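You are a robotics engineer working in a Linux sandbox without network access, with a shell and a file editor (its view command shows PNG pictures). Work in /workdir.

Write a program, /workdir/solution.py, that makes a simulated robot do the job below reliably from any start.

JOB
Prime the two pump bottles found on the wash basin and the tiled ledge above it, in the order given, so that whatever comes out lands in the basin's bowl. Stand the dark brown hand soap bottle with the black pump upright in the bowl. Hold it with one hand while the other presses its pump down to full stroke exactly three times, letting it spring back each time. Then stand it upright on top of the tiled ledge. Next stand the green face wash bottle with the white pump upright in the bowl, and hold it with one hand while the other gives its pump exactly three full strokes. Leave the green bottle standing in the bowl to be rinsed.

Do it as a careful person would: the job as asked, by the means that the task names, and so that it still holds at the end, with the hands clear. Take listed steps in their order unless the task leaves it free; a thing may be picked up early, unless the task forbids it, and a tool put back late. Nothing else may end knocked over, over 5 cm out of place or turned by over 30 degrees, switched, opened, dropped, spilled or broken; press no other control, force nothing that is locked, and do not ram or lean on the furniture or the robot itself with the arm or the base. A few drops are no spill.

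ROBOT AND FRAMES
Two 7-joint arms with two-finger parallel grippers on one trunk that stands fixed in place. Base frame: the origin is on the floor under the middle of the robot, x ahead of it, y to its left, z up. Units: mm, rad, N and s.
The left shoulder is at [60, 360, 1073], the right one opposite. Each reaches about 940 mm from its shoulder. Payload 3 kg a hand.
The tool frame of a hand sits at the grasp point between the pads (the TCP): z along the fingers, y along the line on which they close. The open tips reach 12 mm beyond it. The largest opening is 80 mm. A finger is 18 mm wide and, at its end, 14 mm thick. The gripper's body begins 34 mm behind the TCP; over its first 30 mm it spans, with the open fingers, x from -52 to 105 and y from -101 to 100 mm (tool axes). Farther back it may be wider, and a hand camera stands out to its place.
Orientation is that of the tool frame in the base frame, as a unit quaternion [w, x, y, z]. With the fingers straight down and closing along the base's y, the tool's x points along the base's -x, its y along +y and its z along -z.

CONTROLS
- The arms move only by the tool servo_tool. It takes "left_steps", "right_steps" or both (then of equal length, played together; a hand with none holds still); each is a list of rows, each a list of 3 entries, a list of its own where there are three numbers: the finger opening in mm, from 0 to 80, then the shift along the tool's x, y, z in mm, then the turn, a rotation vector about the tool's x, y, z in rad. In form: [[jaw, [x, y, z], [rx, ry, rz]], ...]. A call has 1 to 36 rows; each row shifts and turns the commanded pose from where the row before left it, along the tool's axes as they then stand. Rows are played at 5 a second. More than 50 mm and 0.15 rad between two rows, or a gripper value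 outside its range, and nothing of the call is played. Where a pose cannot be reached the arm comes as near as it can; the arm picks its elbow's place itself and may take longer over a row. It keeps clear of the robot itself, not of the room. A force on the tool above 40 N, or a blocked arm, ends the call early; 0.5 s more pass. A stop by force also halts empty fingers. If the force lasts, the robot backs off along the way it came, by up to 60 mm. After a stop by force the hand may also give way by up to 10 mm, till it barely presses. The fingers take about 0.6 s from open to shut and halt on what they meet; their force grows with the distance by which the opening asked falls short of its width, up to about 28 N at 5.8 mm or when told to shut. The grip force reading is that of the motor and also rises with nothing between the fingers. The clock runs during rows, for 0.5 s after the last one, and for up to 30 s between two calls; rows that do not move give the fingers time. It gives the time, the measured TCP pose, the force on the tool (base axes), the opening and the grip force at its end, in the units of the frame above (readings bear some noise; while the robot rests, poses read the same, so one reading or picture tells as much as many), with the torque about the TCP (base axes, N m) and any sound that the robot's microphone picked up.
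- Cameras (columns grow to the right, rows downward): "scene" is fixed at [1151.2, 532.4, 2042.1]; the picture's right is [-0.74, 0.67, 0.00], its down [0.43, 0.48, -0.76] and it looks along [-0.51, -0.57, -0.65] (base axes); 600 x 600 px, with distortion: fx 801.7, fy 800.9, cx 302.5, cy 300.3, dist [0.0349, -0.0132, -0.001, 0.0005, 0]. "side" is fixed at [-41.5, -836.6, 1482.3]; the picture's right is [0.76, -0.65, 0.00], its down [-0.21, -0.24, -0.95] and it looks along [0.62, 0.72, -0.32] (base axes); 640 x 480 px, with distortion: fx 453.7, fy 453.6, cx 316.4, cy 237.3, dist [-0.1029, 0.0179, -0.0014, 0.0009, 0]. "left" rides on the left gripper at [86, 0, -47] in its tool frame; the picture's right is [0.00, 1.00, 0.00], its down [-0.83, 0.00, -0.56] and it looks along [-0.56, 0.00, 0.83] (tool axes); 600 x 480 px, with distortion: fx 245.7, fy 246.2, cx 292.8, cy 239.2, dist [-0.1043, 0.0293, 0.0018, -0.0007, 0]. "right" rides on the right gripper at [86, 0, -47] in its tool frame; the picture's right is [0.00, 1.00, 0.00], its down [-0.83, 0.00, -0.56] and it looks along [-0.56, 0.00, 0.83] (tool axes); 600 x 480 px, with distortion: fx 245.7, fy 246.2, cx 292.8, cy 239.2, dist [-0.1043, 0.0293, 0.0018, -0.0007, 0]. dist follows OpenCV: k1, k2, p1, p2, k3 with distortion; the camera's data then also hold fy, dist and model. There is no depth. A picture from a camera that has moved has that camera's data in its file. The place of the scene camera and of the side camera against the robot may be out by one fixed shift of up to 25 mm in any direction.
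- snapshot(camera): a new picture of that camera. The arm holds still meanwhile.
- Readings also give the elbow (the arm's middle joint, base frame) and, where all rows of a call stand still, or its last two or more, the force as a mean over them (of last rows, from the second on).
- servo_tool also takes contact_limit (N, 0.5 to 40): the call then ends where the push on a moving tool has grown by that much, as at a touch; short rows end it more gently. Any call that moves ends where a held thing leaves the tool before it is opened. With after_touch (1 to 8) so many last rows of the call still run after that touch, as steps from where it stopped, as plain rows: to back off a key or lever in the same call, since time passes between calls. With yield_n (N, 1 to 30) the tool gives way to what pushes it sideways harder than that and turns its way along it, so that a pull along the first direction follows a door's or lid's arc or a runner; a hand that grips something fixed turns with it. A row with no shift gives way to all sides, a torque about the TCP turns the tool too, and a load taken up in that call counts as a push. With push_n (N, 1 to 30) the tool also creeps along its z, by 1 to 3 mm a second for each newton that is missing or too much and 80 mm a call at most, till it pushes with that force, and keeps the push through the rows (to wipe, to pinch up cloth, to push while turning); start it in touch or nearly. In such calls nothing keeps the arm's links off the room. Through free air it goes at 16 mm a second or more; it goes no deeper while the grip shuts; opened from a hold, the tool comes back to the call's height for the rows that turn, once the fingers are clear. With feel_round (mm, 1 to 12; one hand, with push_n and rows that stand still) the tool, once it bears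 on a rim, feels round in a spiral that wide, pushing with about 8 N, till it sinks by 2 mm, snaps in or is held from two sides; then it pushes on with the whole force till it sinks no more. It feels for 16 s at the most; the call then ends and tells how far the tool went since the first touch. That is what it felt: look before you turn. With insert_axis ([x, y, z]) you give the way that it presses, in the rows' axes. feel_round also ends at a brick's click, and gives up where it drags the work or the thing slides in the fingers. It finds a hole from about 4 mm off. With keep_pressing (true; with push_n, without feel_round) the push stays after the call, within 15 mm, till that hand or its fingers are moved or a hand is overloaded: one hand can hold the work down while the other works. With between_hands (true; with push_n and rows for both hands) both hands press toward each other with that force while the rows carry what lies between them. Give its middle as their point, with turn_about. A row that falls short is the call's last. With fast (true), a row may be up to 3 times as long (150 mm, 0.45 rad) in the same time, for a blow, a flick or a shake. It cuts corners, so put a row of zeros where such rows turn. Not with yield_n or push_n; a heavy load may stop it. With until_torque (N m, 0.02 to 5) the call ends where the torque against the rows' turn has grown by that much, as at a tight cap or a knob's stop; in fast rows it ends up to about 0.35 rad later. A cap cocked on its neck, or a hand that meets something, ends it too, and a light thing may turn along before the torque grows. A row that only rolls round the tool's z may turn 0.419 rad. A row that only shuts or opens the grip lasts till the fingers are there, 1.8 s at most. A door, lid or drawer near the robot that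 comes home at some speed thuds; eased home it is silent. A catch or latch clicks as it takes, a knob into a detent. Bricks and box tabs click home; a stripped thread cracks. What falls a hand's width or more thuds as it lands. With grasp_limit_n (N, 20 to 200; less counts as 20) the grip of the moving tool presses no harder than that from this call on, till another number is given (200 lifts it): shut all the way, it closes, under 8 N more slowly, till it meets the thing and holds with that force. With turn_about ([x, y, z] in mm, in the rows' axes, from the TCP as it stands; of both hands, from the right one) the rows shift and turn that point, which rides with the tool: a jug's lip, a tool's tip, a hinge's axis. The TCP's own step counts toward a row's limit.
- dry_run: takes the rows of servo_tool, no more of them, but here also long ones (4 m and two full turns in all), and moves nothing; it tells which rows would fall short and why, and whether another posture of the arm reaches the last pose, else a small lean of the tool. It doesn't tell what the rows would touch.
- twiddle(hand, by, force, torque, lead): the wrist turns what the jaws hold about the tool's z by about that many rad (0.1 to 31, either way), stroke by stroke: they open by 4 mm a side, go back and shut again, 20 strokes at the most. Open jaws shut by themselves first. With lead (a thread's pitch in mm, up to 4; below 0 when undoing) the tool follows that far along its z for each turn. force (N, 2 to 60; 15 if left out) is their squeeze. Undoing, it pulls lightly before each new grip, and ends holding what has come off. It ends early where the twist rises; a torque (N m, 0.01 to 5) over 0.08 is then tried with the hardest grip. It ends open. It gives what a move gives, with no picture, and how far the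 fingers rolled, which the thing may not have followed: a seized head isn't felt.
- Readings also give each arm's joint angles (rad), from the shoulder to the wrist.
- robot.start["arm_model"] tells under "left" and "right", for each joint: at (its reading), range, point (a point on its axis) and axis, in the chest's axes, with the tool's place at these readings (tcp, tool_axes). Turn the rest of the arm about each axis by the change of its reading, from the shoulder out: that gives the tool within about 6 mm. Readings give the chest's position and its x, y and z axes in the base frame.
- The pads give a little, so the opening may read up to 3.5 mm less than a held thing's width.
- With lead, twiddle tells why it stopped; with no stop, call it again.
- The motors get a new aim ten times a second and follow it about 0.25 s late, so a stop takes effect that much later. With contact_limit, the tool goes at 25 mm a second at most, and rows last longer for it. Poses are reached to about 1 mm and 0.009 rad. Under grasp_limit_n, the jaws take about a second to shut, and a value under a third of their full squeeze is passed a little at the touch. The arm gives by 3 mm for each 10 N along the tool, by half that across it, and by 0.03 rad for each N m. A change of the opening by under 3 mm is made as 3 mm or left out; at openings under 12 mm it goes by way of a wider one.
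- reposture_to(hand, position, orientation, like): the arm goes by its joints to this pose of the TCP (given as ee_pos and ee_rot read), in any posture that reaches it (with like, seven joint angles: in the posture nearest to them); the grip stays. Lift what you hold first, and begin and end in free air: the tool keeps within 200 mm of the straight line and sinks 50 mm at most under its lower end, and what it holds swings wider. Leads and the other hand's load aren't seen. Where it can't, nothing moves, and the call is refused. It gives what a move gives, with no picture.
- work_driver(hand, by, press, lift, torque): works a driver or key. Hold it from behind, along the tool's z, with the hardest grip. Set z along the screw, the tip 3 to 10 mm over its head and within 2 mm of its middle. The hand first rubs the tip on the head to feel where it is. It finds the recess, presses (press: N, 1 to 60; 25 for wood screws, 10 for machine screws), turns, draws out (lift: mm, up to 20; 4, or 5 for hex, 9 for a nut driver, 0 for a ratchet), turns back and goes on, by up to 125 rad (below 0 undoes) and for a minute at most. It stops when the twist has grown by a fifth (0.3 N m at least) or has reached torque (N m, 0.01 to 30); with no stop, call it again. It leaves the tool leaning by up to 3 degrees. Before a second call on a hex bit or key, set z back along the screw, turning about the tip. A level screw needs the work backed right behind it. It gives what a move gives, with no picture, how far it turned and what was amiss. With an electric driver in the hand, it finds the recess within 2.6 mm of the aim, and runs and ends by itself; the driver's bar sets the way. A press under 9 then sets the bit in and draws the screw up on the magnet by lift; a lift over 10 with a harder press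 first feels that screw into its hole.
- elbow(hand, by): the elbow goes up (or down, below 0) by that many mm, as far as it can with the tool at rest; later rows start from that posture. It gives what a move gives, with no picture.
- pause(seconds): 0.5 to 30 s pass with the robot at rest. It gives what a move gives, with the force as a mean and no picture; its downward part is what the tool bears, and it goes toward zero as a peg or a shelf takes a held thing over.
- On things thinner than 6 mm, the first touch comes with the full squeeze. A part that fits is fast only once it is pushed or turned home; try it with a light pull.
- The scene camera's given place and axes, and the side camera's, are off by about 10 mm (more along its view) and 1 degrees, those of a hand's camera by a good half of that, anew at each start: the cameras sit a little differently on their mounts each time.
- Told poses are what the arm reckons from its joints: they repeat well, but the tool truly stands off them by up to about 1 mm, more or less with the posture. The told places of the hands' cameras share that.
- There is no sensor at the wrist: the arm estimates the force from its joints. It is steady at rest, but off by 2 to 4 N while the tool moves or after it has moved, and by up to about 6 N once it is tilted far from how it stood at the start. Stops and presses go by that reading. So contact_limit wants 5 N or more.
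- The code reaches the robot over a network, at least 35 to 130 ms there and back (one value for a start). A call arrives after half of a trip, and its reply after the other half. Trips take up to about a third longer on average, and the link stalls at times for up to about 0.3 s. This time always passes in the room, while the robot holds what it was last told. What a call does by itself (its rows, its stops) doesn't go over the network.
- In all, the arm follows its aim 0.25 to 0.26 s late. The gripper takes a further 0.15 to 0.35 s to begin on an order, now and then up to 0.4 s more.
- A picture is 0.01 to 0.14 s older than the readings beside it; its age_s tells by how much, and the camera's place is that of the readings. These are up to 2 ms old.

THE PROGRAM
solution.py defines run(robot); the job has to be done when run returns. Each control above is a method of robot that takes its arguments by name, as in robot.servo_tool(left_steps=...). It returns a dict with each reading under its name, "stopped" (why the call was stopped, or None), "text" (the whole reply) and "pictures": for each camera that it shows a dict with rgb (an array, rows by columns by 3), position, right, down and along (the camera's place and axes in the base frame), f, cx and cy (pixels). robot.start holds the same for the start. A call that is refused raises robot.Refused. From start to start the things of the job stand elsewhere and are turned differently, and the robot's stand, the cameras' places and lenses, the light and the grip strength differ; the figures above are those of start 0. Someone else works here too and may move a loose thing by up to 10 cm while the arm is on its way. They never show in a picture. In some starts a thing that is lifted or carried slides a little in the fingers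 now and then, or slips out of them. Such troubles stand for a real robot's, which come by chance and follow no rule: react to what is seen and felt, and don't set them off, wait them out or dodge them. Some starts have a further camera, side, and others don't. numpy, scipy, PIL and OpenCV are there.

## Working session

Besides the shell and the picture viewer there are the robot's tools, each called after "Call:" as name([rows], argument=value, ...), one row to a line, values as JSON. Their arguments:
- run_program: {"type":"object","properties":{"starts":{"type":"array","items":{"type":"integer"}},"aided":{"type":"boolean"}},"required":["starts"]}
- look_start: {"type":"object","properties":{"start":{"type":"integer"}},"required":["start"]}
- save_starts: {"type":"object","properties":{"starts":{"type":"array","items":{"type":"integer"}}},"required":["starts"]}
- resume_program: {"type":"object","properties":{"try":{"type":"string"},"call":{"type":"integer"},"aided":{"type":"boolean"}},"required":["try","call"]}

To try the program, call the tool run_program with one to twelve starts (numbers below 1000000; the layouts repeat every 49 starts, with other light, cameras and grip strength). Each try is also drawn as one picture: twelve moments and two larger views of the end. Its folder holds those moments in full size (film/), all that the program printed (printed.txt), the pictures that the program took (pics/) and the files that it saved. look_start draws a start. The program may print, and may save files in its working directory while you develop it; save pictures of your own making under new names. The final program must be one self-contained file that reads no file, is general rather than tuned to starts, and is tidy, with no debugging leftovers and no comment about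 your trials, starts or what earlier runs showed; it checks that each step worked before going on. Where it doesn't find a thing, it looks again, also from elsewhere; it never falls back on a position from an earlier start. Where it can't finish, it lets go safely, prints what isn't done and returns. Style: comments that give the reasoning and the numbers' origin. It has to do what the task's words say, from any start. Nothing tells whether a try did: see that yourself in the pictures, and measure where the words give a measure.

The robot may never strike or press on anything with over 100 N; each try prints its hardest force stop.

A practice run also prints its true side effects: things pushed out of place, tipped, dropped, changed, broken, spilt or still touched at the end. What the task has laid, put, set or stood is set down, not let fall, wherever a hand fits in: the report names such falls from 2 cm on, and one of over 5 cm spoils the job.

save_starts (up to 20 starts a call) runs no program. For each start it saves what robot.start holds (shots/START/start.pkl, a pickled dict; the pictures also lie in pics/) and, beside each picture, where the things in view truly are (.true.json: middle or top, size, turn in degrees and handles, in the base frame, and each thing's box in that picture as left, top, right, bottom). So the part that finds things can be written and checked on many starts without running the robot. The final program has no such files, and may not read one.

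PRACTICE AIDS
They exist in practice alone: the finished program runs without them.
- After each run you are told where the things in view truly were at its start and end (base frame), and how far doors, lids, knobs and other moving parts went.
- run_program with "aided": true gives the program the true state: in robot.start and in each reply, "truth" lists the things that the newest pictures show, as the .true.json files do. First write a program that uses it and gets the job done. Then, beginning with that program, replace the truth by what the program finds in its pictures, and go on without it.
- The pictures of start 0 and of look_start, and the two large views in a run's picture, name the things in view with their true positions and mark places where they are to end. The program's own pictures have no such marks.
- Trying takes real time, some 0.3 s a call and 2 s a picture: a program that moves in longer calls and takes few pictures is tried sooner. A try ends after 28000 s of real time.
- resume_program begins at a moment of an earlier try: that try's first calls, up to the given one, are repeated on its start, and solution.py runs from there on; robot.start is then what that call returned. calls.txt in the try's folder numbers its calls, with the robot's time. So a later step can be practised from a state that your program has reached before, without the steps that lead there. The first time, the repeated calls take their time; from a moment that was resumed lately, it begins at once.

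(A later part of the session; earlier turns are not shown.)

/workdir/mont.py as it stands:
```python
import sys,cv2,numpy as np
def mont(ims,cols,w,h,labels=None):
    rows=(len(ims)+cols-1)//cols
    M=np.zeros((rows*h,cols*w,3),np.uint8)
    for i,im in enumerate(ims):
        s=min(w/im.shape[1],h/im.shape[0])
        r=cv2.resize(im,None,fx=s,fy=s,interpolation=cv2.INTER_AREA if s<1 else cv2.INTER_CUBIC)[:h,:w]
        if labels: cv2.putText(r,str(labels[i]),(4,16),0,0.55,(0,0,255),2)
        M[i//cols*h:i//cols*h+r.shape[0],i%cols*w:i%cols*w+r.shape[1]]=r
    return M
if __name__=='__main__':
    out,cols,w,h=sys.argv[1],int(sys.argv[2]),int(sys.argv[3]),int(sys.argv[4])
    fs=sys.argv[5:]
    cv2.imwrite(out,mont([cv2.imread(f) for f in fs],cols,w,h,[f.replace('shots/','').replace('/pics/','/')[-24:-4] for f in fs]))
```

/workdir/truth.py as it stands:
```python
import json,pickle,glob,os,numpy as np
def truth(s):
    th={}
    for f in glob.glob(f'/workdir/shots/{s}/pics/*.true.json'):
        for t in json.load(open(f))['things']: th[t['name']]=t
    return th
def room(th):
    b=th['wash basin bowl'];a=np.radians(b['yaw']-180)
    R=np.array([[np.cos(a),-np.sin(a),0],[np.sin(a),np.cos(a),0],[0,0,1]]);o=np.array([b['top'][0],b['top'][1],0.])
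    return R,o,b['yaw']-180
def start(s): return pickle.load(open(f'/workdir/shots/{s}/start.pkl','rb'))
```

View /workdir/view/a.png

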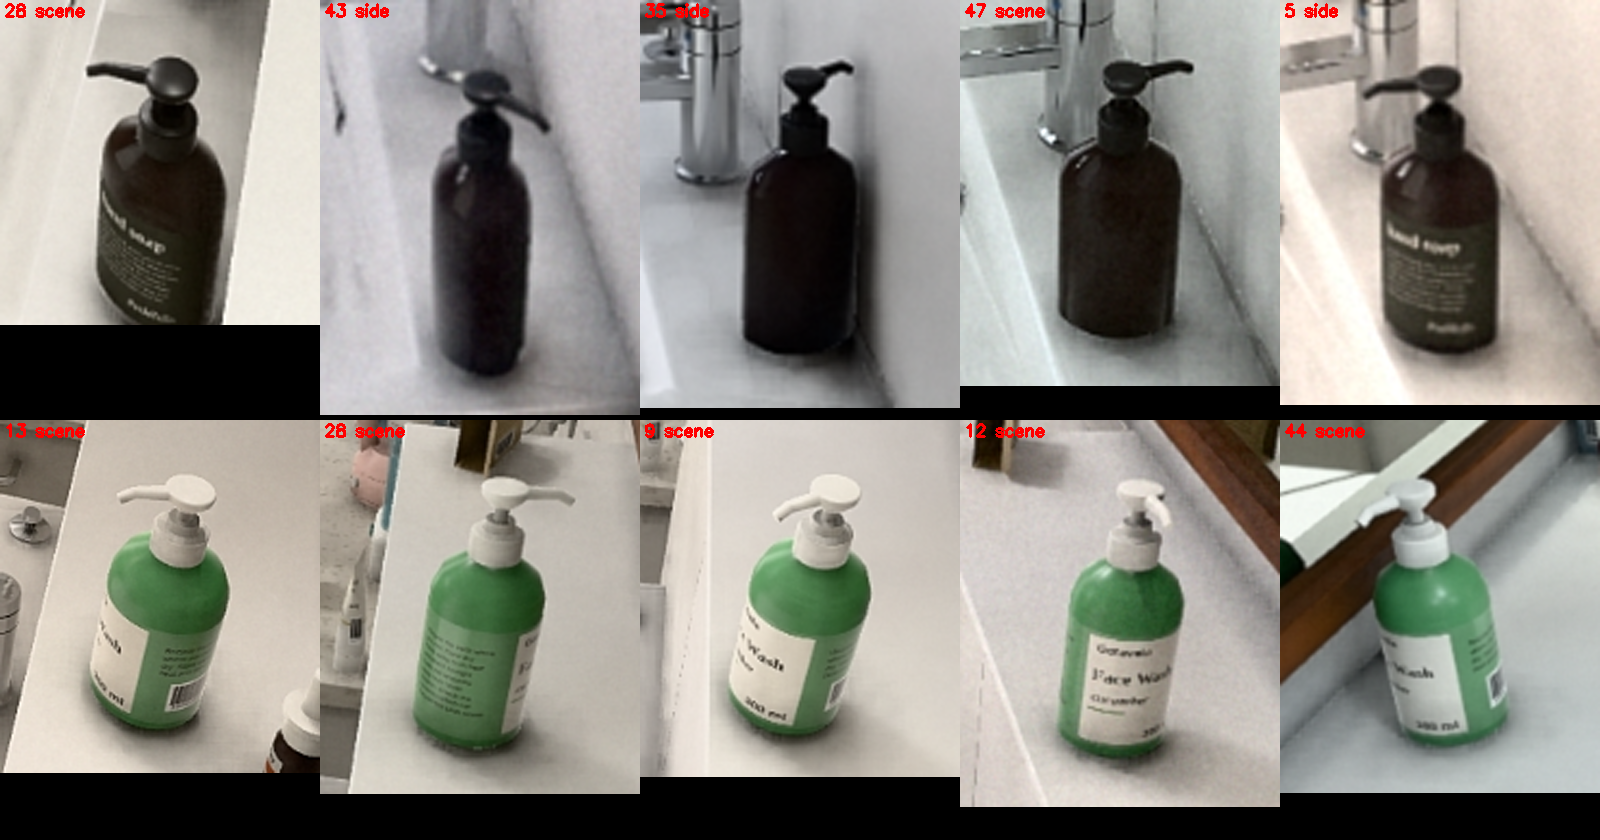

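```bash
cd /workdir; cat > kin.py <<'E'
import numpy as np
from scipy.spatial.transform import Rotation as Rot
DH=[(0,333,0),(0,0,-90),(0,316,90),(82.5,0,90),(-82.5,384,-90),(0,0,90),(88,0,90)]
def frames(side,q):
    s=1 if side=='right' else -1
    qp=[s*q[0],q[1],s*q[2],-q[3],s*q[4],np.pi-q[5],s*q[6]+np.pi/4]
    T=np.eye(4);T[:3,3]=[60,-360*s,740];out=[T]
    for (a,d,al),t in zip(DH,qp):
        ca,sa=np.cos(np.radians(al)),np.sin(np.radians(al));c,n=np.cos(t),np.sin(t)
        T=T@np.array([[c,-n,0,a],[n*ca,c*ca,-sa,-d*sa],[n*sa,c*sa,ca,d*ca],[0,0,0,1]]);out.append(T)
    H=np.eye(4);H[:3,:3]=Rot.from_euler('z',135,degrees=True).as_matrix();H[2,3]=207
    out.append(T@H);return out
def project(p,P):
    import cv2
    R=np.array([p['right'],p['down'],p['along']]);X=(np.atleast_2d(P)-p['position'])@R.T
    x,y=X[:,0]/X[:,2],X[:,1]/X[:,2];k1,k2,p1,p2,k3=p['dist'];r=x*x+y*y;g=1+k1*r+k2*r*r+k3*r**3
    return np.c_[p['f']*(x*g+2*p1*x*y+p2*(r+2*x*x))+p['cx'],p['fy']*(y*g+p1*(r+2*y*y)+2*p2*x*y)+p['cy']],X[:,2]
E
python3 - <<'E'
from truth import *;from kin import *
np.set_printoptions(precision=3,suppress=True)
for s in(0,1,2,8,14):
    st=start(s)
    for h in('left','right'):
        q=st[h+'_joint angles'];F=frames(h,q);print(s,h,q,F[-1][:3,3]-st[h+'_ee_pos'],(Rot.from_matrix(F[-1][:3,:3]).inv()*Rot.from_quat(st[h+'_ee_rot'],scalar_first=True)).as_rotvec(),F[4][:3,3]-st[h+'_elbow'])
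import cv2
from mont import mont
SP={0:[(0,0,70,75),(-80,0,50,75)],1:[(0,-75,0,55),(0,-30,0,57),(0,0,-120,60),(0,0,-170,60)],2:[(0,0,30,57),(0,0,75,55),(0,-120,0,58),(0,-170,0,58)],
3:[(0,0,-60,55),(0,0,-100,58),(82,58,0,54),(82,20,0,55)],4:[(0,0,20,55),(0,0,58,54),(-82,95,0,57),(-82,60,0,55)],
5:[(0,35,0,50),(0,82,0,50),(0,0,-220,57),(0,52,-180,45),(0,80,-140,32),(0,88,-100,32),(0,92,-60,32)],6:[(0,0,9,48),(88,36,0,46),(88,0,0,46),(88,-15,0,46)],7:[(0,0,70,45),(40,40,85,28)]}
ims=[]
for s,c in((1,'scene'),(7,'side'),(25,'side'),(18,'side')):
    st=start(s);p=st['pictures'][c];im=cv2.resize(p['rgb'][...,::-1],None,fx=2,fy=2,interpolation=cv2.INTER_CUBIC)
    for h in('left','right'):
        F=frames(h,st[h+'_joint angles'])
        for k,sp in SP.items():
            for x,y,z,r in sp:
                uv,d=project(p,(F[k]@[x,y,z,1])[:3]);cv2.circle(im,tuple((uv[0]*2+.5).astype(int)),int(2*r*p['f']/d[0]),(0,0,255) if h=='left' else (255,0,0),1)
    ims.append(im)
cv2.imwrite('view/a.png',mont([ims[0][:,500:],ims[1],ims[2],ims[3]],2,900,700))
E
```

```text
0 left [0.024, -0.099, -0.023, 1.58, -0.002, 1.663, 0.002] [ 0.426  0.585 -1.116] [-0.    -0.002  0.001] [ 0.772 -0.323 -0.395]
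0 right [0.084, -0.469, 0.084, 1.25, 0.052, 2.36, 0.195] [-0.03   0.14  -0.139] [-0.002 -0.001  0.001] [ 0.266  0.066 -0.063]
1 left [0.548, -0.325, 0.075, 1.138, 0.033, 2.328, 0.642] [-0.1   -0.563  0.154] [ 0.     0.002 -0.002] [ 0.298 -0.325 -0.073]
1 right [0.0, -0.099, -0.002, 1.58, 0.0, 1.663, 0.002] [ 0.218 -0.868 -1.401] [ 0.    -0.002 -0.002] [ 0.763 -0.165 -0.293]
2 left [0.696, -0.117, 0.054, 0.92, 0.009, 2.339, 0.754] [-0.746  0.135  0.222] [ 0.    -0.001 -0.002] [-0.476 -0.423  0.656]
2 right [0.555, -0.157, 0.147, 0.967, 0.031, 2.33, 0.723] [-0.263  0.32   0.012] [-0.001  0.     0.001] [ 0.148 -0.29  -0.126]
8 left [0.438, -0.246, 0.182, 1.058, 0.061, 2.325, 0.656] [-0.329 -0.521 -0.079] [-0. -0. -0.] [ 0.043 -0.361  0.146]
8 right [0.744, 0.086, 0.089, 0.644, -0.01, 2.412, 0.826] [-0.125 -0.089  0.485] [ 0.003  0.001 -0.001] [ 0.141  0.222 -0.226]
14 left [0.017, -0.101, -0.016, 1.58, -0.002, 1.663, 0.002] [-0.442  0.15   0.018] [ 0.    -0.    -0.001] [ 0.222  0.366 -0.393]
14 right [0.264, -0.653, 0.077, 1.344, 0.073, 2.45, 0.384] [-0.228  0.002  0.126] [0.001 0.002 0.001] [0.072 0.175 0.064]
```

View /workdir/view/a.png

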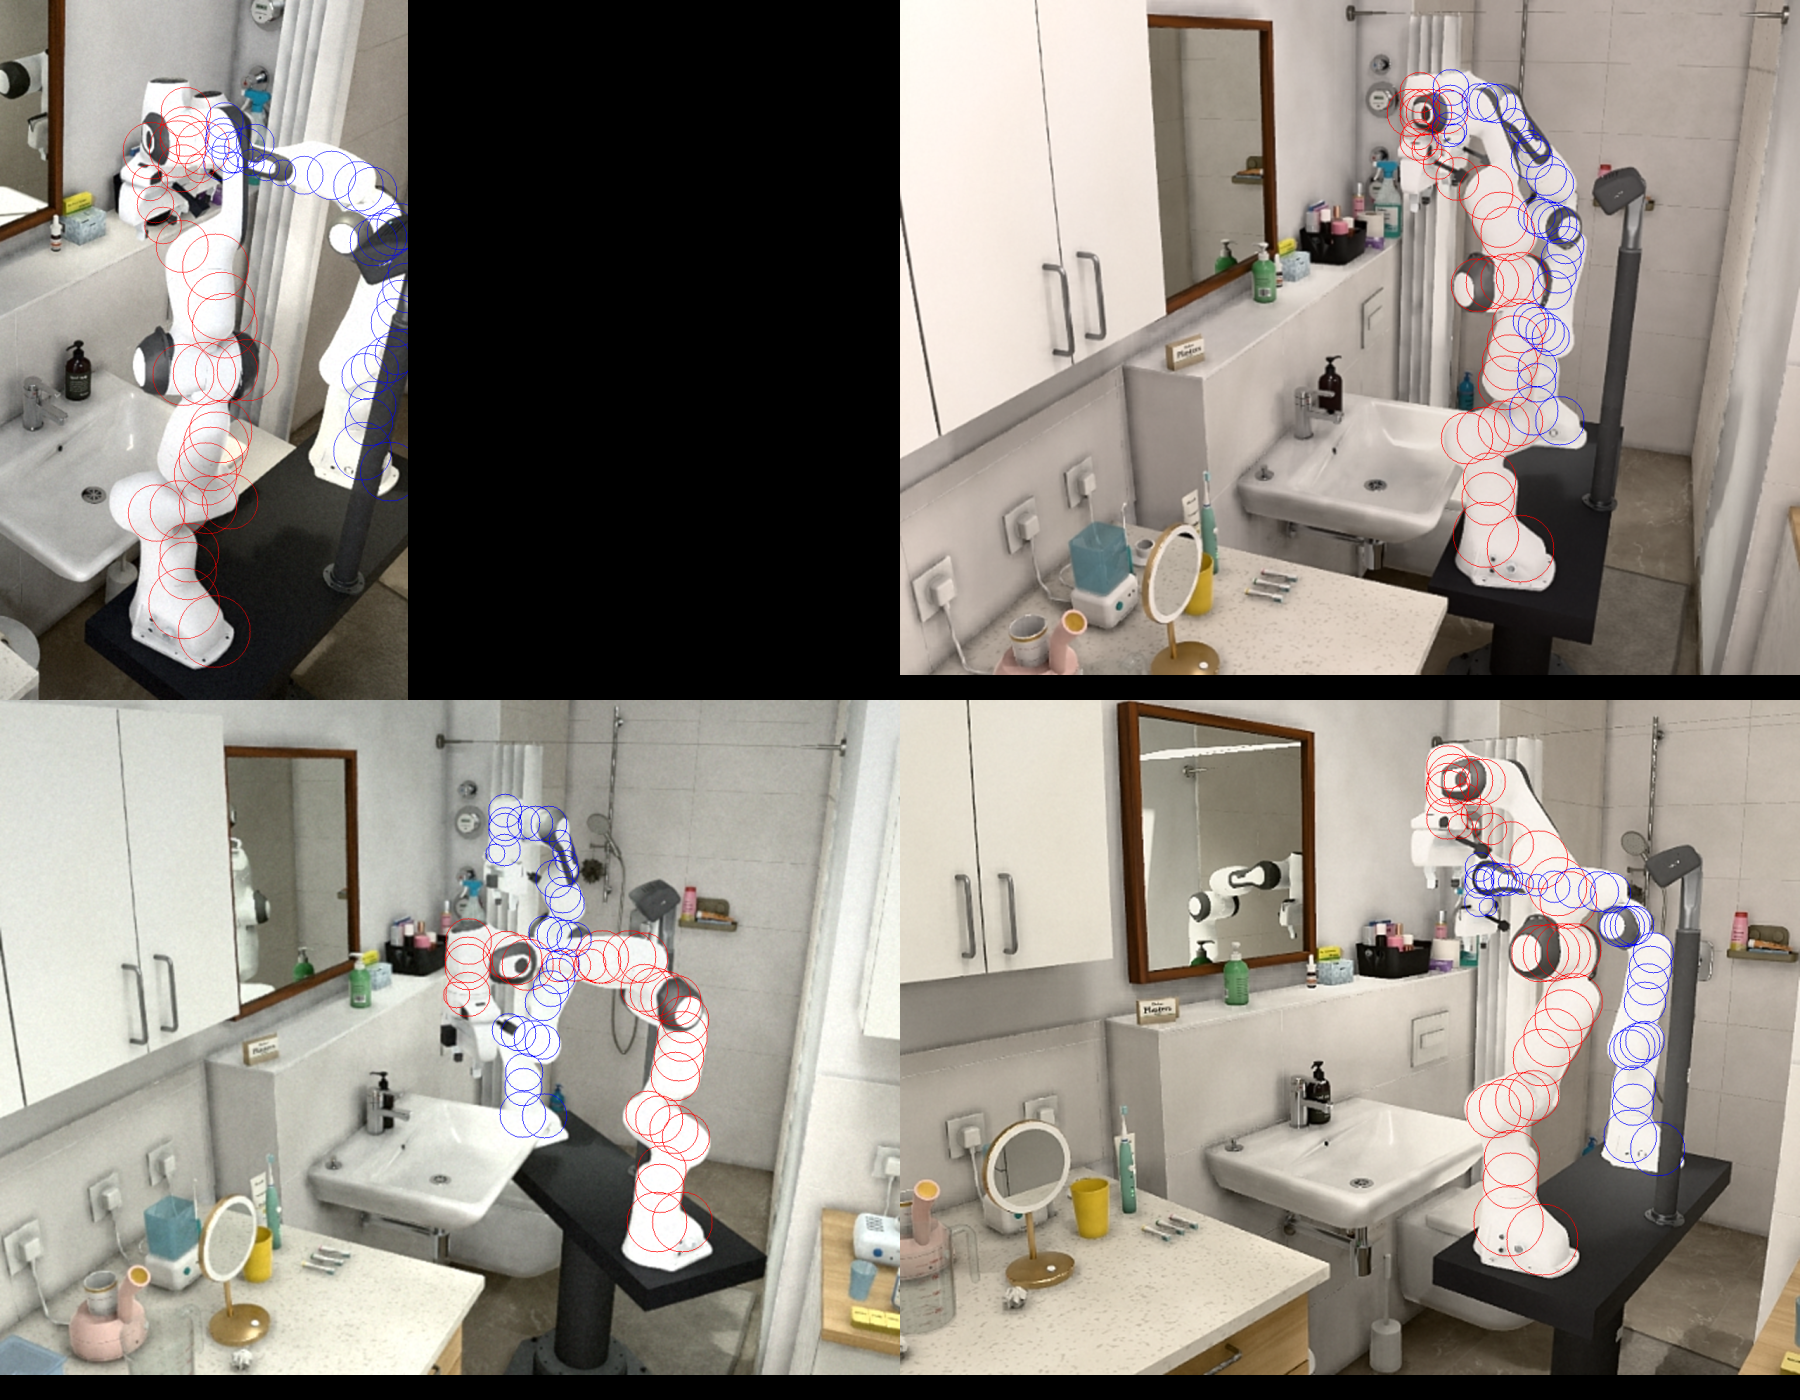

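```bash
cd /workdir; cat > ortho.py <<'E'
from truth import *;from kin import project
import cv2
def warp(p,P,shape):
    uv,d=project(p,P);R=np.array([p['right'],p['down'],p['along']]);X=(P-p['position'])@R.T
    h,w=p['rgb'].shape[:2]
    ok=(d>10)&(np.hypot(X[:,0],X[:,1])<1.7*d)&(uv[:,0]>0)&(uv[:,0]<w-1)&(uv[:,1]>0)&(uv[:,1]<h-1)
    im=cv2.remap(p['rgb'],uv[:,0].reshape(shape).astype('f4'),uv[:,1].reshape(shape).astype('f4'),cv2.INTER_LINEAR)
    return im,ok.reshape(shape)
def grid(im,xs,ys,step=100):
    im=im.copy()
    for i,x in enumerate(xs):
        if x%step==0: cv2.line(im,(i,0),(i,8),(0,0,255));cv2.putText(im,str(int(x)),(i-12,20),0,.4,(0,0,255));im[::6,i]=(0,0,255)
    for i,y in enumerate(ys):
        if y%step==0: cv2.putText(im,str(int(y)),(2,i-2),0,.4,(0,0,255));im[i,::6]=(0,0,255)
    return im
if __name__=='__main__':
  out=[]
  for kind,val,A,B,cams in(('z',880,np.arange(800,-700,-2),np.arange(500,-300,-2),('left','right')),('z',1195,np.arange(500,-1000,-2),np.arange(600,200,-2),('left','right')),('u',440,np.arange(800,-700,-2),np.arange(1900,1100,-2),('scene','side'))):
    a,b=np.meshgrid(A,B);P=np.c_[b.ravel(),a.ravel(),np.full(a.size,val)] if kind=='z' else np.c_[np.full(a.size,val),a.ravel(),b.ravel()]
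    S=[]
    for s in range(49):
        st=start(s);R,o,_=room(truth(s))
        for c in cams:
            im,ok=warp(st['pictures'][c],P@R.T+o,a.shape);im=im.astype('f2');im[~ok]=np.nan;S.append(im)
    S=np.array(S);m=np.concatenate([np.nanmedian(S[:,i:i+50].astype('f4'),0) for i in range(0,S.shape[1],50)])
    out.append(grid(np.ascontiguousarray(np.nan_to_num(m).astype('u1')[...,::-1]),A,B))
  cv2.imwrite('view/a.png',cv2.resize(np.vstack(out),None,fx=1.5,fy=1.5,interpolation=cv2.INTER_CUBIC))
E
python3 ortho.py 2>&1 | grep -v -i warn
```

```text
(no output)
```

View /workdir/view/a.png

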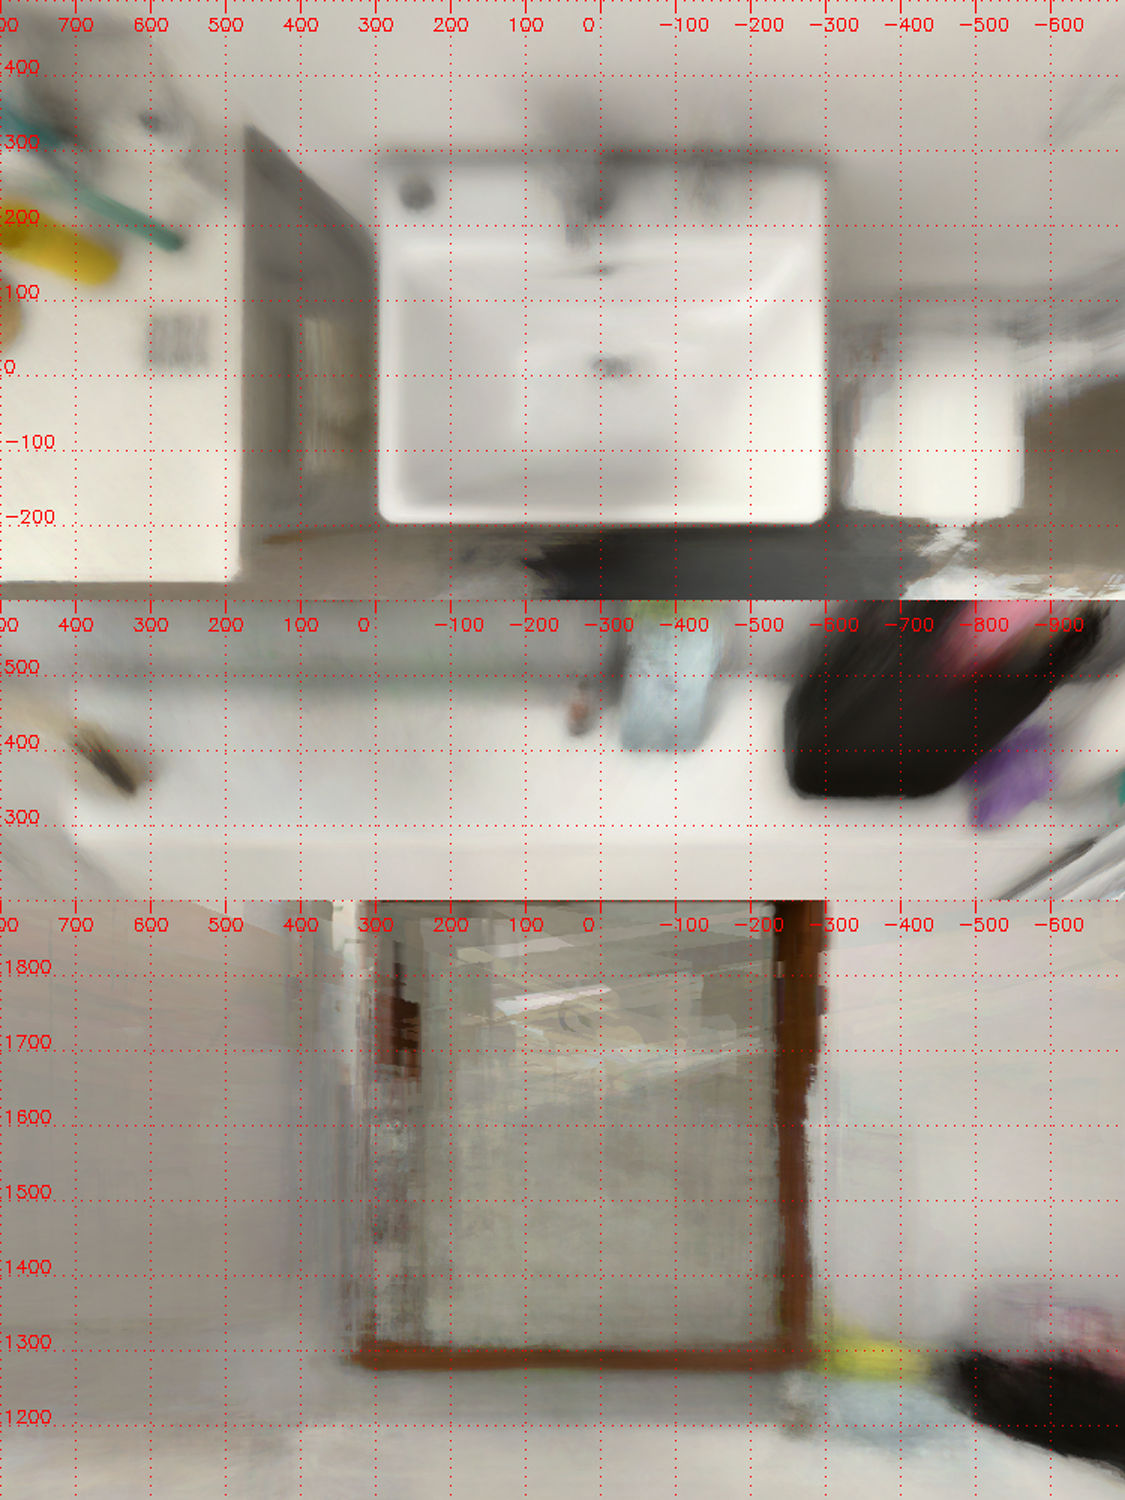

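```bash
cd /workdir; python3 - <<'E'
from truth import *;from kin import *
import cv2
from mont import mont
c=[]
for s in range(52):
    st=start(s)
    for cam in('scene','side'):
        p=st['pictures'][cam]
        for h in('left','right'):
            P=np.array(st[h+'_ee_pos'])+[-20,0,60];uv,d=project(p,P);sc=p['f']/d[0];m=150*sc;H,W=p['rgb'].shape[:2]
            if d[0]>0 and m*.8<uv[0,0]<W-m*.8 and m*.7<uv[0,1]<H-m*.7: c.append((sc,s,cam,h,uv[0],m))
c.sort(key=lambda x:-x[0]);ims=[];lab=[]
for sc,s,cam,h,uv,m in c[:8]:
    im=start(s)['pictures'][cam]['rgb'][...,::-1];x,y=uv.astype(int);m=int(m)
    ims.append(np.ascontiguousarray(im[max(y-m,0):y+m,max(x-m,0):x+m]));lab.append(f'{s}{cam}{h}')
cv2.imwrite('view/a.png',mont(ims,4,420,420,lab))
E
```

```text
(no output)
```

View /workdir/view/a.png

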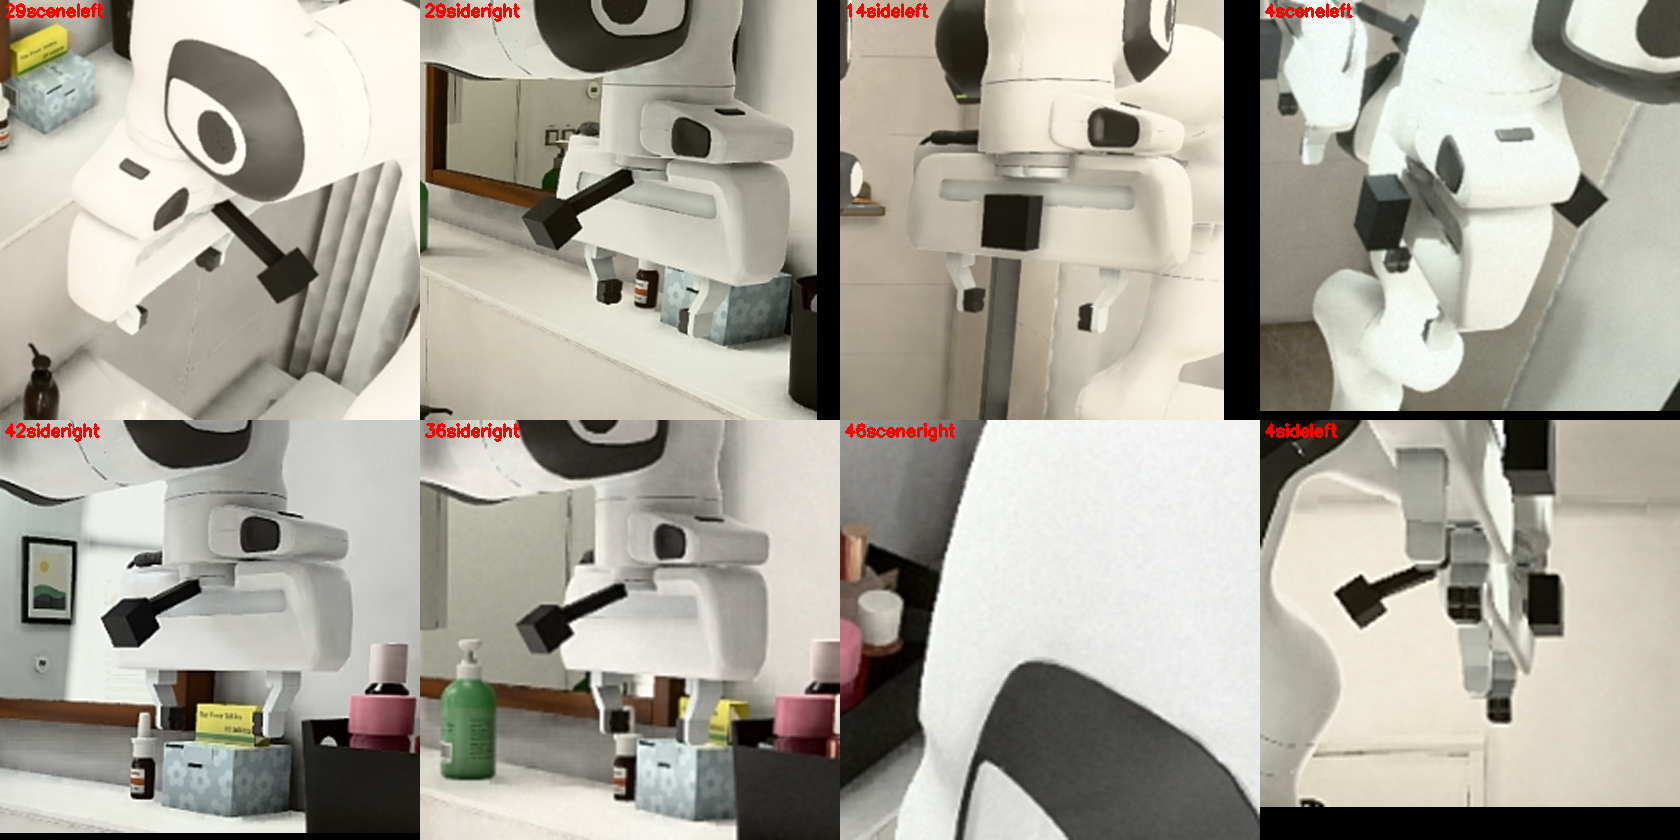

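```bash
cd /workdir; mkdir -p dev; cat > dev/core0.py <<'E'
import numpy as np, cv2, pickle, time
from scipy.spatial.transform import Rotation as Rot
from scipy.optimize import least_squares

HANDS=("left","right")
OTHER={"left":"right","right":"left"}
DH=[(0,333,0),(0,0,-90),(0,316,90),(82.5,0,90),(-82.5,384,-90),(0,0,90),(88,0,90)]
Q_LO=np.array([-2.862,-1.727,-2.862,0.105,-2.862,-0.575,-3.647]);Q_HI=np.array([2.862,1.727,2.862,3.036,2.862,3.124,2.076])
Q_SIGN=np.array([1,1,1,-1,1,-1,1.]);Q_ZERO=np.array([0,0,0,0,0,np.pi,np.pi/4])
MIRROR=np.diag([1.,-1,1,1]);SHOULDER=np.array([60.,-360,1073])
def rot(axis,a):
    a=np.asarray(a,float);c,s=np.cos(a),np.sin(a);i,j=(axis+1)%3,(axis+2)%3
    R=np.zeros(a.shape+(3,3));R[...,axis,axis]=1;R[...,i,i]=c;R[...,j,j]=c;R[...,j,i]=s;R[...,i,j]=-s
    return R
def pose(R=np.eye(3),p=(0,0,0)):
    R,p=np.asarray(R,float),np.asarray(p,float)
    T=np.zeros(np.broadcast_shapes(R.shape[:-2],p.shape[:-1])+(4,4));T[...,:3,:3]=R;T[...,:3,3]=p;T[...,3,3]=1
    return T
inv=np.linalg.inv
def apply(T,P): return np.asarray(P,float)@np.swapaxes(T[...,:3,:3],-1,-2)+(T[...,None,:3,3] if T.ndim>2 else T[:3,3])
LINK=[pose(rot(0,np.radians(al)))@pose(p=(a,0,d)) for a,d,al in DH]
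FLANGE=pose(rot(2,.75*np.pi),(0,0,207))
def frames(hand,q):
    th=np.atleast_2d(q)*Q_SIGN+Q_ZERO
    F=np.empty((len(th),9,4,4));F[:,0]=pose(p=(60,-360,740))
    for i in range(7): F[:,i+1]=F[:,i]@LINK[i]@pose(rot(2,th[:,i]))
    F[:,8]=F[:,7]@FLANGE
    if hand=="left":
        F=MIRROR@F;F[:,8]=F[:,8]@MIRROR
    return F
def fk(hand,q): return frames(hand,q)[:,8] if np.ndim(q)>1 else frames(hand,q)[0,8]
def ik(hand,T,q7):
    """T (...,4,4), q7 (...) -> (...,4,7), nan where there's none"""
    if hand=="left": T=MIRROR@T@MIRROR
    t7=np.asarray(q7)+np.pi/4
    F6=T@inv(FLANGE)@pose(rot(2,-t7))@inv(LINK[6]);R6=F6[...,:3,:3]
    d=np.einsum('...ji,...j->...i',R6,SHOULDER-F6[...,:3,3]);x,y,z=np.moveaxis(d,-1,0)
    a,b=np.hypot(316,82.5),np.hypot(384,82.5);out=[]
    with np.errstate(invalid='ignore',divide='ignore'):
        t4=-(np.arctan2(82.5,316)+np.arctan2(82.5,384)+np.arccos(((d*d).sum(-1)-a*a-b*b)/(2*a*b)))
        dx=82.5-82.5*np.cos(t4)-316*np.sin(t4);dy=82.5*np.sin(t4)-316*np.cos(t4)-384
        s=np.arcsin(dy/np.hypot(x,y))
        for t6 in(s-np.arctan2(y,x),np.pi-s-np.arctan2(y,x)):
            t6=(t6+1)%(2*np.pi)-1
            t5=np.arctan2(z/dx,(np.cos(t6)*x-np.sin(t6)*y)/dx)
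            R3=R6@rot(2,-t6)@LINK[5][:3,:3].T@rot(2,-t5)@LINK[4][:3,:3].T@rot(2,-t4)@LINK[3][:3,:3].T
            for k in(1,-1):
                th=[np.arctan2(k*R3[...,1,2],k*R3[...,0,2]),k*np.arccos(np.clip(R3[...,2,2],-1,1)),np.arctan2(k*R3[...,2,1],-k*R3[...,2,0]),t4,t5,t6,t7+0*t4]
                out.append((np.stack(th,-1)-Q_ZERO)*Q_SIGN)
    return np.stack(out,-2)
def limit_margin(q): return np.minimum(q-Q_LO,Q_HI-q).min(-1)
ARM={0:[(0,0,70,80),(-80,0,50,80)],1:[(0,-75,0,57),(0,-30,0,60),(0,0,-120,62),(0,0,-170,62)],2:[(0,0,30,60),(0,0,75,57),(0,-65,20,60),(0,-120,0,60),(0,-170,0,60)],
3:[(0,0,-60,57),(0,0,-100,60),(45,25,-30,58),(82,58,0,56),(82,20,0,57)],4:[(0,0,20,57),(0,0,58,56),(-45,40,25,58),(-82,95,0,59),(-82,60,0,57)],
5:[(0,35,0,52),(0,82,0,52),(0,0,-220,59),(0,45,-180,50),(0,75,-140,38),(0,85,-100,36),(0,90,-60,38)],6:[(0,0,9,52),(45,10,5,52),(88,40,0,50),(88,0,0,48),(88,-25,0,48)],7:[(0,0,72,47),(42,42,83,32)]}
HAND=[(0,y,-62,30) for y in(-76,-38,0,38,76)]+[(0,y,-85,33) for y in(-72,-36,0,36,72)]+[(90,0,-55,24),(60,0,-72,12),(-38,0,-65,26)]+[(0,y,z,16) for y in(-50,0,50) for z in(-22,0)]
SPH=np.array([(k,)+s for k,v in ARM.items() for s in v]+[(8,)+s for s in HAND],float)
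SK=SPH[:,0].astype(int);SP=np.c_[SPH[:,1:4],np.ones(len(SPH))];SR=SPH[:,4]
def spheres(hand,q): return np.einsum('nsij,sj->nsi',frames(hand,q)[:,SK,:3],SP)
def box_dist(P,B):
    B=np.asarray(B,float);d=np.abs(P[...,None,:]-(B[:,::2]+B[:,1::2])/2)-(B[:,1::2]-B[:,::2])/2
    return (np.linalg.norm(np.maximum(d,0),axis=-1)+np.minimum(d.max(-1),0)).min(-1)
ROOM=[(278,900,-1200,400,0,1197),(455,900,-2000,2000,0,2500),(300,900,360,1500,1280,2200),(-280,900,475,2000,0,890),(50,900,520,2000,0,1150),
(-200,280,-302,302,600,882),(90,280,-35,35,880,1030),(330,500,-1200,-540,1195,1420),(390,500,-450,-245,1195,1320),(335,430,295,400,1195,1270),(-100,900,-1400,-1000,0,2500)]
BODY=[(-200,165,-480,480,680,740),(-175,-65,-55,55,740,1750)]
SELF=(SK[:,None]>=5)&(SK[None]<=1)|(SK[:,None]>=6)&(SK[None]<=2)|(SK[:,None]==8)&(SK[None]<=4)
SI,SJ=np.nonzero(SELF)
class World:
    def __init__(s,T,extra=()): s.T=T;s.Ti=inv(T);s.boxes=ROOM+list(extra)
    def clear(s,hand,q,qo):
        P=spheres(hand,q);m=SK>=2
        c=(box_dist(apply(s.Ti,P[:,m]),s.boxes)-SR[m]).min(1)
        c=np.minimum(c,(box_dist(P[:,m],BODY)-SR[m]).min(1))
        c=np.minimum(c,(np.linalg.norm(P[:,SI]-P[:,SJ],axis=-1)-SR[SI]-SR[SJ]).min(1))
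        O=spheres(OTHER[hand],qo)[0]
        D=np.sqrt(np.maximum((P*P).sum(-1)[...,None]+(O*O).sum(-1)-2*P@O.T,0))-SR[:,None]-SR
        return np.minimum(c,D.min((1,2)))
def line(a,b,step=.04): return a+np.linspace(0,1,int(np.abs(b-a).max()/step)+2)[:,None]*(b-a)
def rrt(free,a,b,rng,n=600):
    ok=lambda x,y:free(line(x,y)).all()
    if ok(a,b): return [a,b]
    trees=[([a],[-1]),([b],[-1])]
    def grow(tree,x,far):
        N,par=tree;i=int(np.argmin(np.linalg.norm(np.array(N)-x,axis=1)));L=line(N[i],x)[:far];f=free(L)
        k=len(L) if f.all() else int(np.argmin(f))-1
        if k<2: return False
        N.append(L[k-1]);par.append(i);return np.allclose(N[-1],x)
    for it in range(n):
        A,B=trees[it%2],trees[1-it%2];x=np.clip(a+rng.random()*(b-a)+rng.normal(0,.7,7),Q_LO+.1,Q_HI-.1)
        m=len(A[0]);grow(A,x,20)
        if len(A[0])>m and grow(B,A[0][-1],999):
            def back(t):
                i=len(t[0])-1;o=[]
                while i>=0:o.append(t[0][i]);i=t[1][i]
                return o
            p=back(trees[0])[::-1]+back(trees[1])[1:]
            for _ in range(40):
                if len(p)<3:break
                i,j=sorted(rng.choice(len(p)-1,2,replace=False));x=p[i]+rng.random()*(p[i+1]-p[i]);y=p[j]+rng.random()*(p[j+1]-p[j])
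                if ok(x,y): p=p[:i+1]+[x,y]+p[j+1:]
            o=[p[0]];i=0
            while i<len(p)-1:
                i=next((j for j in range(len(p)-1,i+1,-1) if ok(p[i],p[j])),i+1);o.append(p[i])
            return o
CAM=pose(np.array([[0,1,0],[-.826,0,-.5636],[-.5636,0,.826]]).T,(86,0,-47))
def unit(v): v=np.asarray(v,float);return v/np.linalg.norm(v,axis=-1,keepdims=True)
def look_poses(eye,at,rolls=np.radians(np.arange(0,360,15))):
    z=unit(np.subtract(at,eye));x=unit(np.cross(z,(.01,0.0,1)));R=np.c_[x,np.cross(z,x),z]
    return pose(R@rot(2,rolls),eye)@inv(CAM)
Q7=np.linspace(Q_LO[6]+.15,Q_HI[6]-.15,37)
class Bot:
    def __init__(s,robot):
        s.r=robot;s.s=robot.start;s.rng=np.random.default_rng(0);s.log=[];s.n=0
    def q(s,h): return np.array(s.s[h+'_joint angles'],float)
    def T(s,h): return pose(Rot.from_quat(s.s[h+'_ee_rot'],scalar_first=True).as_matrix(),s.s[h+'_ee_pos'])
    def call(s,name,**k):
        r=getattr(s.r,name)(**k);s.s={**s.s,**r};s.last=r
        s.log.append((name,k,{a:b for a,b in r.items()}));return r
    def hop(s,h,q):
        T=fk(h,q);t=s.s['t']
        r=s.call('reposture_to',hand=h,position=T[:3,3].tolist(),orientation=Rot.from_matrix(T[:3,:3]).as_quat(scalar_first=True).tolist(),like=q.tolist())
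        print('hop',h,'dq',np.round(s.q(h)-q,3),'dp',np.round(s.T(h)[:3,3]-T[:3,3],1),'t',round(r['t']-t,1),r['stopped'])
    def goto(s,h,Ts,margin=25,hop=.6):
        Q=ik(h,Ts.reshape(-1,1,4,4),Q7[None]).reshape(-1,7);Q=Q[(limit_margin(Q)>.15)&(Q[:,3]>.6)]
        q0=s.q(h);qo=s.q(OTHER[h])
        if not len(Q): print('no ik');return False
        c=s.w.clear(h,Q,qo);cost=np.linalg.norm(Q-q0,axis=1)-np.minimum(c,60)/40-2*np.minimum(limit_margin(Q),.5);cost[c<margin]=1e9
        for i in np.argsort(cost)[:3]:
            if cost[i]>1e8:break
            m=min(margin,s.w.clear(h,q0,qo)[0]-1)
            p=rrt(lambda x:s.w.clear(h,x,qo)>=m,q0,Q[i],s.rng)
            if p:
                for a,b in zip(p,p[1:]):
                    for x in line(a,b,hop)[1:]: s.hop(h,x)
                return True
        print('no path',c.max());return False
    def rows(s,h,T1,jaw,step=20,turn=.1,T0=None):
        T0=s.T(h) if T0 is None else T0;D=inv(T0)@T1;rv=Rot.from_matrix(D[:3,:3]).as_rotvec();n=int(max(np.linalg.norm(D[:3,3])/step,np.linalg.norm(rv)/turn))+1
        return [[float(jaw),(Rot.from_rotvec(rv*i/n).inv().apply(D[:3,3]/n)).tolist(),(rv/n).tolist()] for i in range(n)]
    def move(s,h,T1,jaw=80,step=20,**k):
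        return s.call('servo_tool',**{h+'_steps':s.rows(h,T1,jaw,step)},**k)
    def snap(s,c): return s.call('snapshot',camera=c)['pictures'][c]
    def save(s): pickle.dump((s.r.start,s.log),open('log.pkl','wb'))
def true_room(st):
    th={t['name']:t for t in st['truth']};b=th['wash basin bowl']
    return pose(rot(2,np.radians(b['yaw']-180)),b['top'][:2]+[0]),th
E
cat > dev/exp1.py <<'E'
def run(robot):
    np.set_printoptions(precision=3,suppress=True,linewidth=200)
    b=Bot(robot);print(robot.start['truth'] if not isinstance(robot.start['truth'],list) else 'list')
    T,th=true_room(robot.start);ex=[]
    for n in('hand soap bottle','face wash bottle'):
        c=apply(inv(T),th[n]['centre']);ex.append((c[0]-40,c[0]+40,c[1]-40,c[1]+40,c[2]-70,c[2]+100))
    b.w=World(T,ex);W=lambda *p:apply(T,p)
    try:
        h='right'
        b.goto(h,look_poses(W(0,-200,1200),W(230,-100,950)))
        r=b.call('snapshot',camera=h);print(r['text'],list(r))
        print(b.q(h))
        r=b.move(h,b.T(h));print(r['text'],list(r['pictures']))
        for i in range(2):
            r=b.call('servo_tool',right_steps=[[80,[0,0,0],[0,0,0]]]*10);print(b.q(h),r['t'])
        for d in((0,0,30),(0,0,-30),(0,0,30),(0,0,-30)):
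            r=b.move(h,pose(p=d)@b.T(h),step=5);print(b.q(h),r['t'],r[h+'_ee_pos'])
        r=b.call('elbow',hand=h,by=-60);print(r['text'])
        for d in((0,0,30),(0,0,-30),(0,0,30),(0,0,-30)):
            r=b.move(h,pose(p=d)@b.T(h),step=5);print(b.q(h),r['t'],r[h+'_ee_pos'])
        print(robot.dry_run(right_steps=[[80,[0,0,-50],[0,0,0]],[80,[0,0,-900],[0,0,0]]]))
    finally: b.save()
E
cat dev/core0.py dev/exp1.py > solution.py
python3 - <<'E'
import sys;sys.path.insert(0,'/workdir/dev')
from core0 import *
rng=np.random.default_rng(0);q=rng.uniform(Q_LO,Q_HI,(1000,7));q[:,3]=np.maximum(q[:,3],.5)
for h in HANDS:
    t=time.time();S=ik(h,fk(h,q),q[:,6]);print(np.nanmin(np.abs(S-q[:,None]).max(-1),1).max(),time.time()-t)
import kin;print(np.abs(kin.frames('left',[.4,-.2,.2,1,.1,2.3,.6])[-1]-fk('left',np.array([.4,-.2,.2,1,.1,2.3,.6]))).max())
w=World(pose(p=(360,105,0)));t=time.time();w.clear('left',q,q[0]);print(time.time()-t)
E
```

```text
1.5423218258092675e-11 0.00473332405090332
1.5423218258092675e-11 0.0031502246856689453
8.526512829121202e-14
0.11703038215637207
```

Call:
run_program(starts=[48], aided=true)

```text
start 48: the program ran to its end; ended at 27 s after 17 calls; force stops 0; side effects: none; picture: runs/004_start48/film.png
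truly, at the start (base frame, mm): hand soap bottle middle [615.0, -42.0, 949.0], turned 8.0 degrees; wash basin bowl top [360.0, 105.0, 766.0], turned 180.0 degrees; hand soap pump middle [610.0, -45.0, 1041.0], slid to -0.0 (shut 0.0, open 11.0); tiled ledge top [750.0, -250.0, 1195.0], turned 180.0 degrees; face wash bottle middle [761.0, 231.0, 1261.0], turned 95.0 degrees; face wash pump middle [766.0, 231.0, 1349.0], slid to -0.0 (shut 0.0, open 11.0)
truly, at the end (base frame, mm): hand soap bottle middle [615.0, -42.0, 949.0], turned 8.0 degrees; wash basin bowl top [360.0, 105.0, 766.0], turned 180.0 degrees; hand soap pump middle [610.0, -45.0, 1041.0], slid to -0.0 (shut 0.0, open 11.0); tiled ledge top [750.0, -250.0, 1195.0], turned 180.0 degrees; face wash bottle middle [761.0, 231.0, 1261.0], turned 95.0 degrees; face wash pump middle [766.0, 231.0, 1349.0], slid to -0.0 (shut 0.0, open 11.0); basin tap lever middle [580.0, 117.0, 1009.0], turned to -0.0 degrees (shut 0.0, open 24.0); basin tap collar middle [598.0, 117.0, 989.0], turned to 0.0 degrees (shut -45.0, open 45.0); nose spray bottle middle [796.0, -164.0, 1229.0], turned -125.0 degrees; nose spray cap middle [796.0, -164.0, 1277.0], turned -125.0 degrees; cotton pad box middle [808.0, -273.0, 1229.0], turned 178.0 degrees; hay fever tablet box middle [822.0, -267.0, 1283.0], turned -96.0 degrees
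truly, parts that move: hand soap pump slides from 0 (shut) to 11 (open) mm: -0 at the start, -0 to -0 on the way, -0 at the end; face wash pump slides from 0 (shut) to 11 (open) mm: -0 at the start, -0 to -0 on the way, -0 at the end; basin tap lever turns from 0 (shut) to 24 (open) degrees: -0 at the start, -0 to -0 on the way, -0 at the end; basin tap collar turns from -45 (shut) to 45 (open) degrees: 0 at the start, 0 to 0 on the way, 0 at the end
[445.5, -58.4, 1200.4]
[-0.578 -0.726  0.99   2.182  0.642  1.255 -0.23 ] 23.5 [445.8, -58.4, 1170.4]
[-0.576 -0.714  0.955  2.115  0.609  1.316 -0.213] 25.2 [445.8, -58.1, 1199.7]
[-0.574 -0.724  0.988  2.183  0.641  1.253 -0.229] 27.0 [445.2, -58.2, 1169.8]
{'stopped': None, 'text': 'right hand would fall short: row 2 (row 2: the arm is stretched; short by 575.0 mm and 0.0 rad; no clear posture reaches the last pose from here)', 'right hand would fall short': 'row 2 (row 2: the arm is stretched; short by 575.0 mm and 0.0 rad; no clear posture reaches the last pose from here)', 'truth': [{'name': 'hand soap bottle', 'centre': [615.0, -42.0, 949.0], 'size': [68.0, 49.0, 139.0], 'yaw': 8.0, 'tilt': 0, 'foot_top_z': [880.0, 1019.0]}, {'name': 'wash basin bowl', 'top': [360.0, 105.0, 766.0], 'size': [200.0, 300.0], 'yaw': 180.0}, {'name': 'hand soap pump', 'centre': [610.0, -45.0, 1041.0], 'handles': [[615.0, -42.0, 1046.0]], 'moves': 'slides', 'axis': [0.0, 0.0, -1.0], 'now': -0.0, 'shut_open': [0.0, 11.0]}, {'name': 'tiled ledge', 'top': [750.0, -250.0, 1195.0], 'size': [180.0, 1440.0], 'yaw': 180.0}, {'name': 'face wash bottle', 'centre': [761.0, 231.0, 1261.0], 'size': [64.0, 64.0, 132.0], 'yaw': 95.0, 'tilt': 0, 'foot_top_z': [1195.0, 1327.0]}, {'name': 'face wash pump', 'centre': [766.0, 231.0, 1349.0], 'handles': [[761.0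, 231.0, 1355.0]], 'moves': 'slides', 'axis': [0.0, 0.0, -1.0], 'now': -0.0, 'shut_open': [0.0, 11.0]}, {'name': 'basin tap lever', 'centre': [580.0, 117.0, 1009.0], 'handles': [[530.0, 117.0, 1012.0]], 'moves': 'turns', 'axis': [0.0, 1.0, 0.0], 'pivot': [616.0, 117.0, 1001.0], 'now': -0.0, 'shut_open': [0.0, 24.0]}, {'name': 'basin tap collar', 'centre': [598.0, 117.0, 989.0], 'handles': [[598.0, 117.0, 990.0]], 'moves': 'turns', 'axis': [0.0, 0.0, -1.0], 'pivot': [598.0, 117.0, 980.0], 'now': 0.0, 'shut_open': [-45.0, 45.0]}, {'name': 'nose spray bottle', 'centre': [796.0, -164.0, 1229.0], 'size': [30.0, 30.0, 68.0], 'yaw': -125.0, 'tilt': 0, 'foot_top_z': [1195.0, 1263.0]}, {'name': 'nose spray cap', 'centre': [796.0, -164.0, 1277.0], 'size': [14.0, 14.0, 28.0], 'yaw': -125.0, 'tilt': 0, 'foot_top_z': [1263.0, 1291.0]}, {'name': 'cotton pad box', 'centre': [808.0, -273.0, 1229.0], 'size': [88.0, 98.0, 68.0], 'yaw': 178.0, 'tilt': 0, 'foot_top_z': [1195.0, 1263.0]}, {'name': 'hay fever tablet box', 'centre': [822.0, -267.0, 1283.0], 'size': [88.0, 22.0, 40.0], 'yaw': -96.0, 'tilt': 0, 'foot_top_z': [1263.0, 1303.0]}], 'pictures': {}}
```

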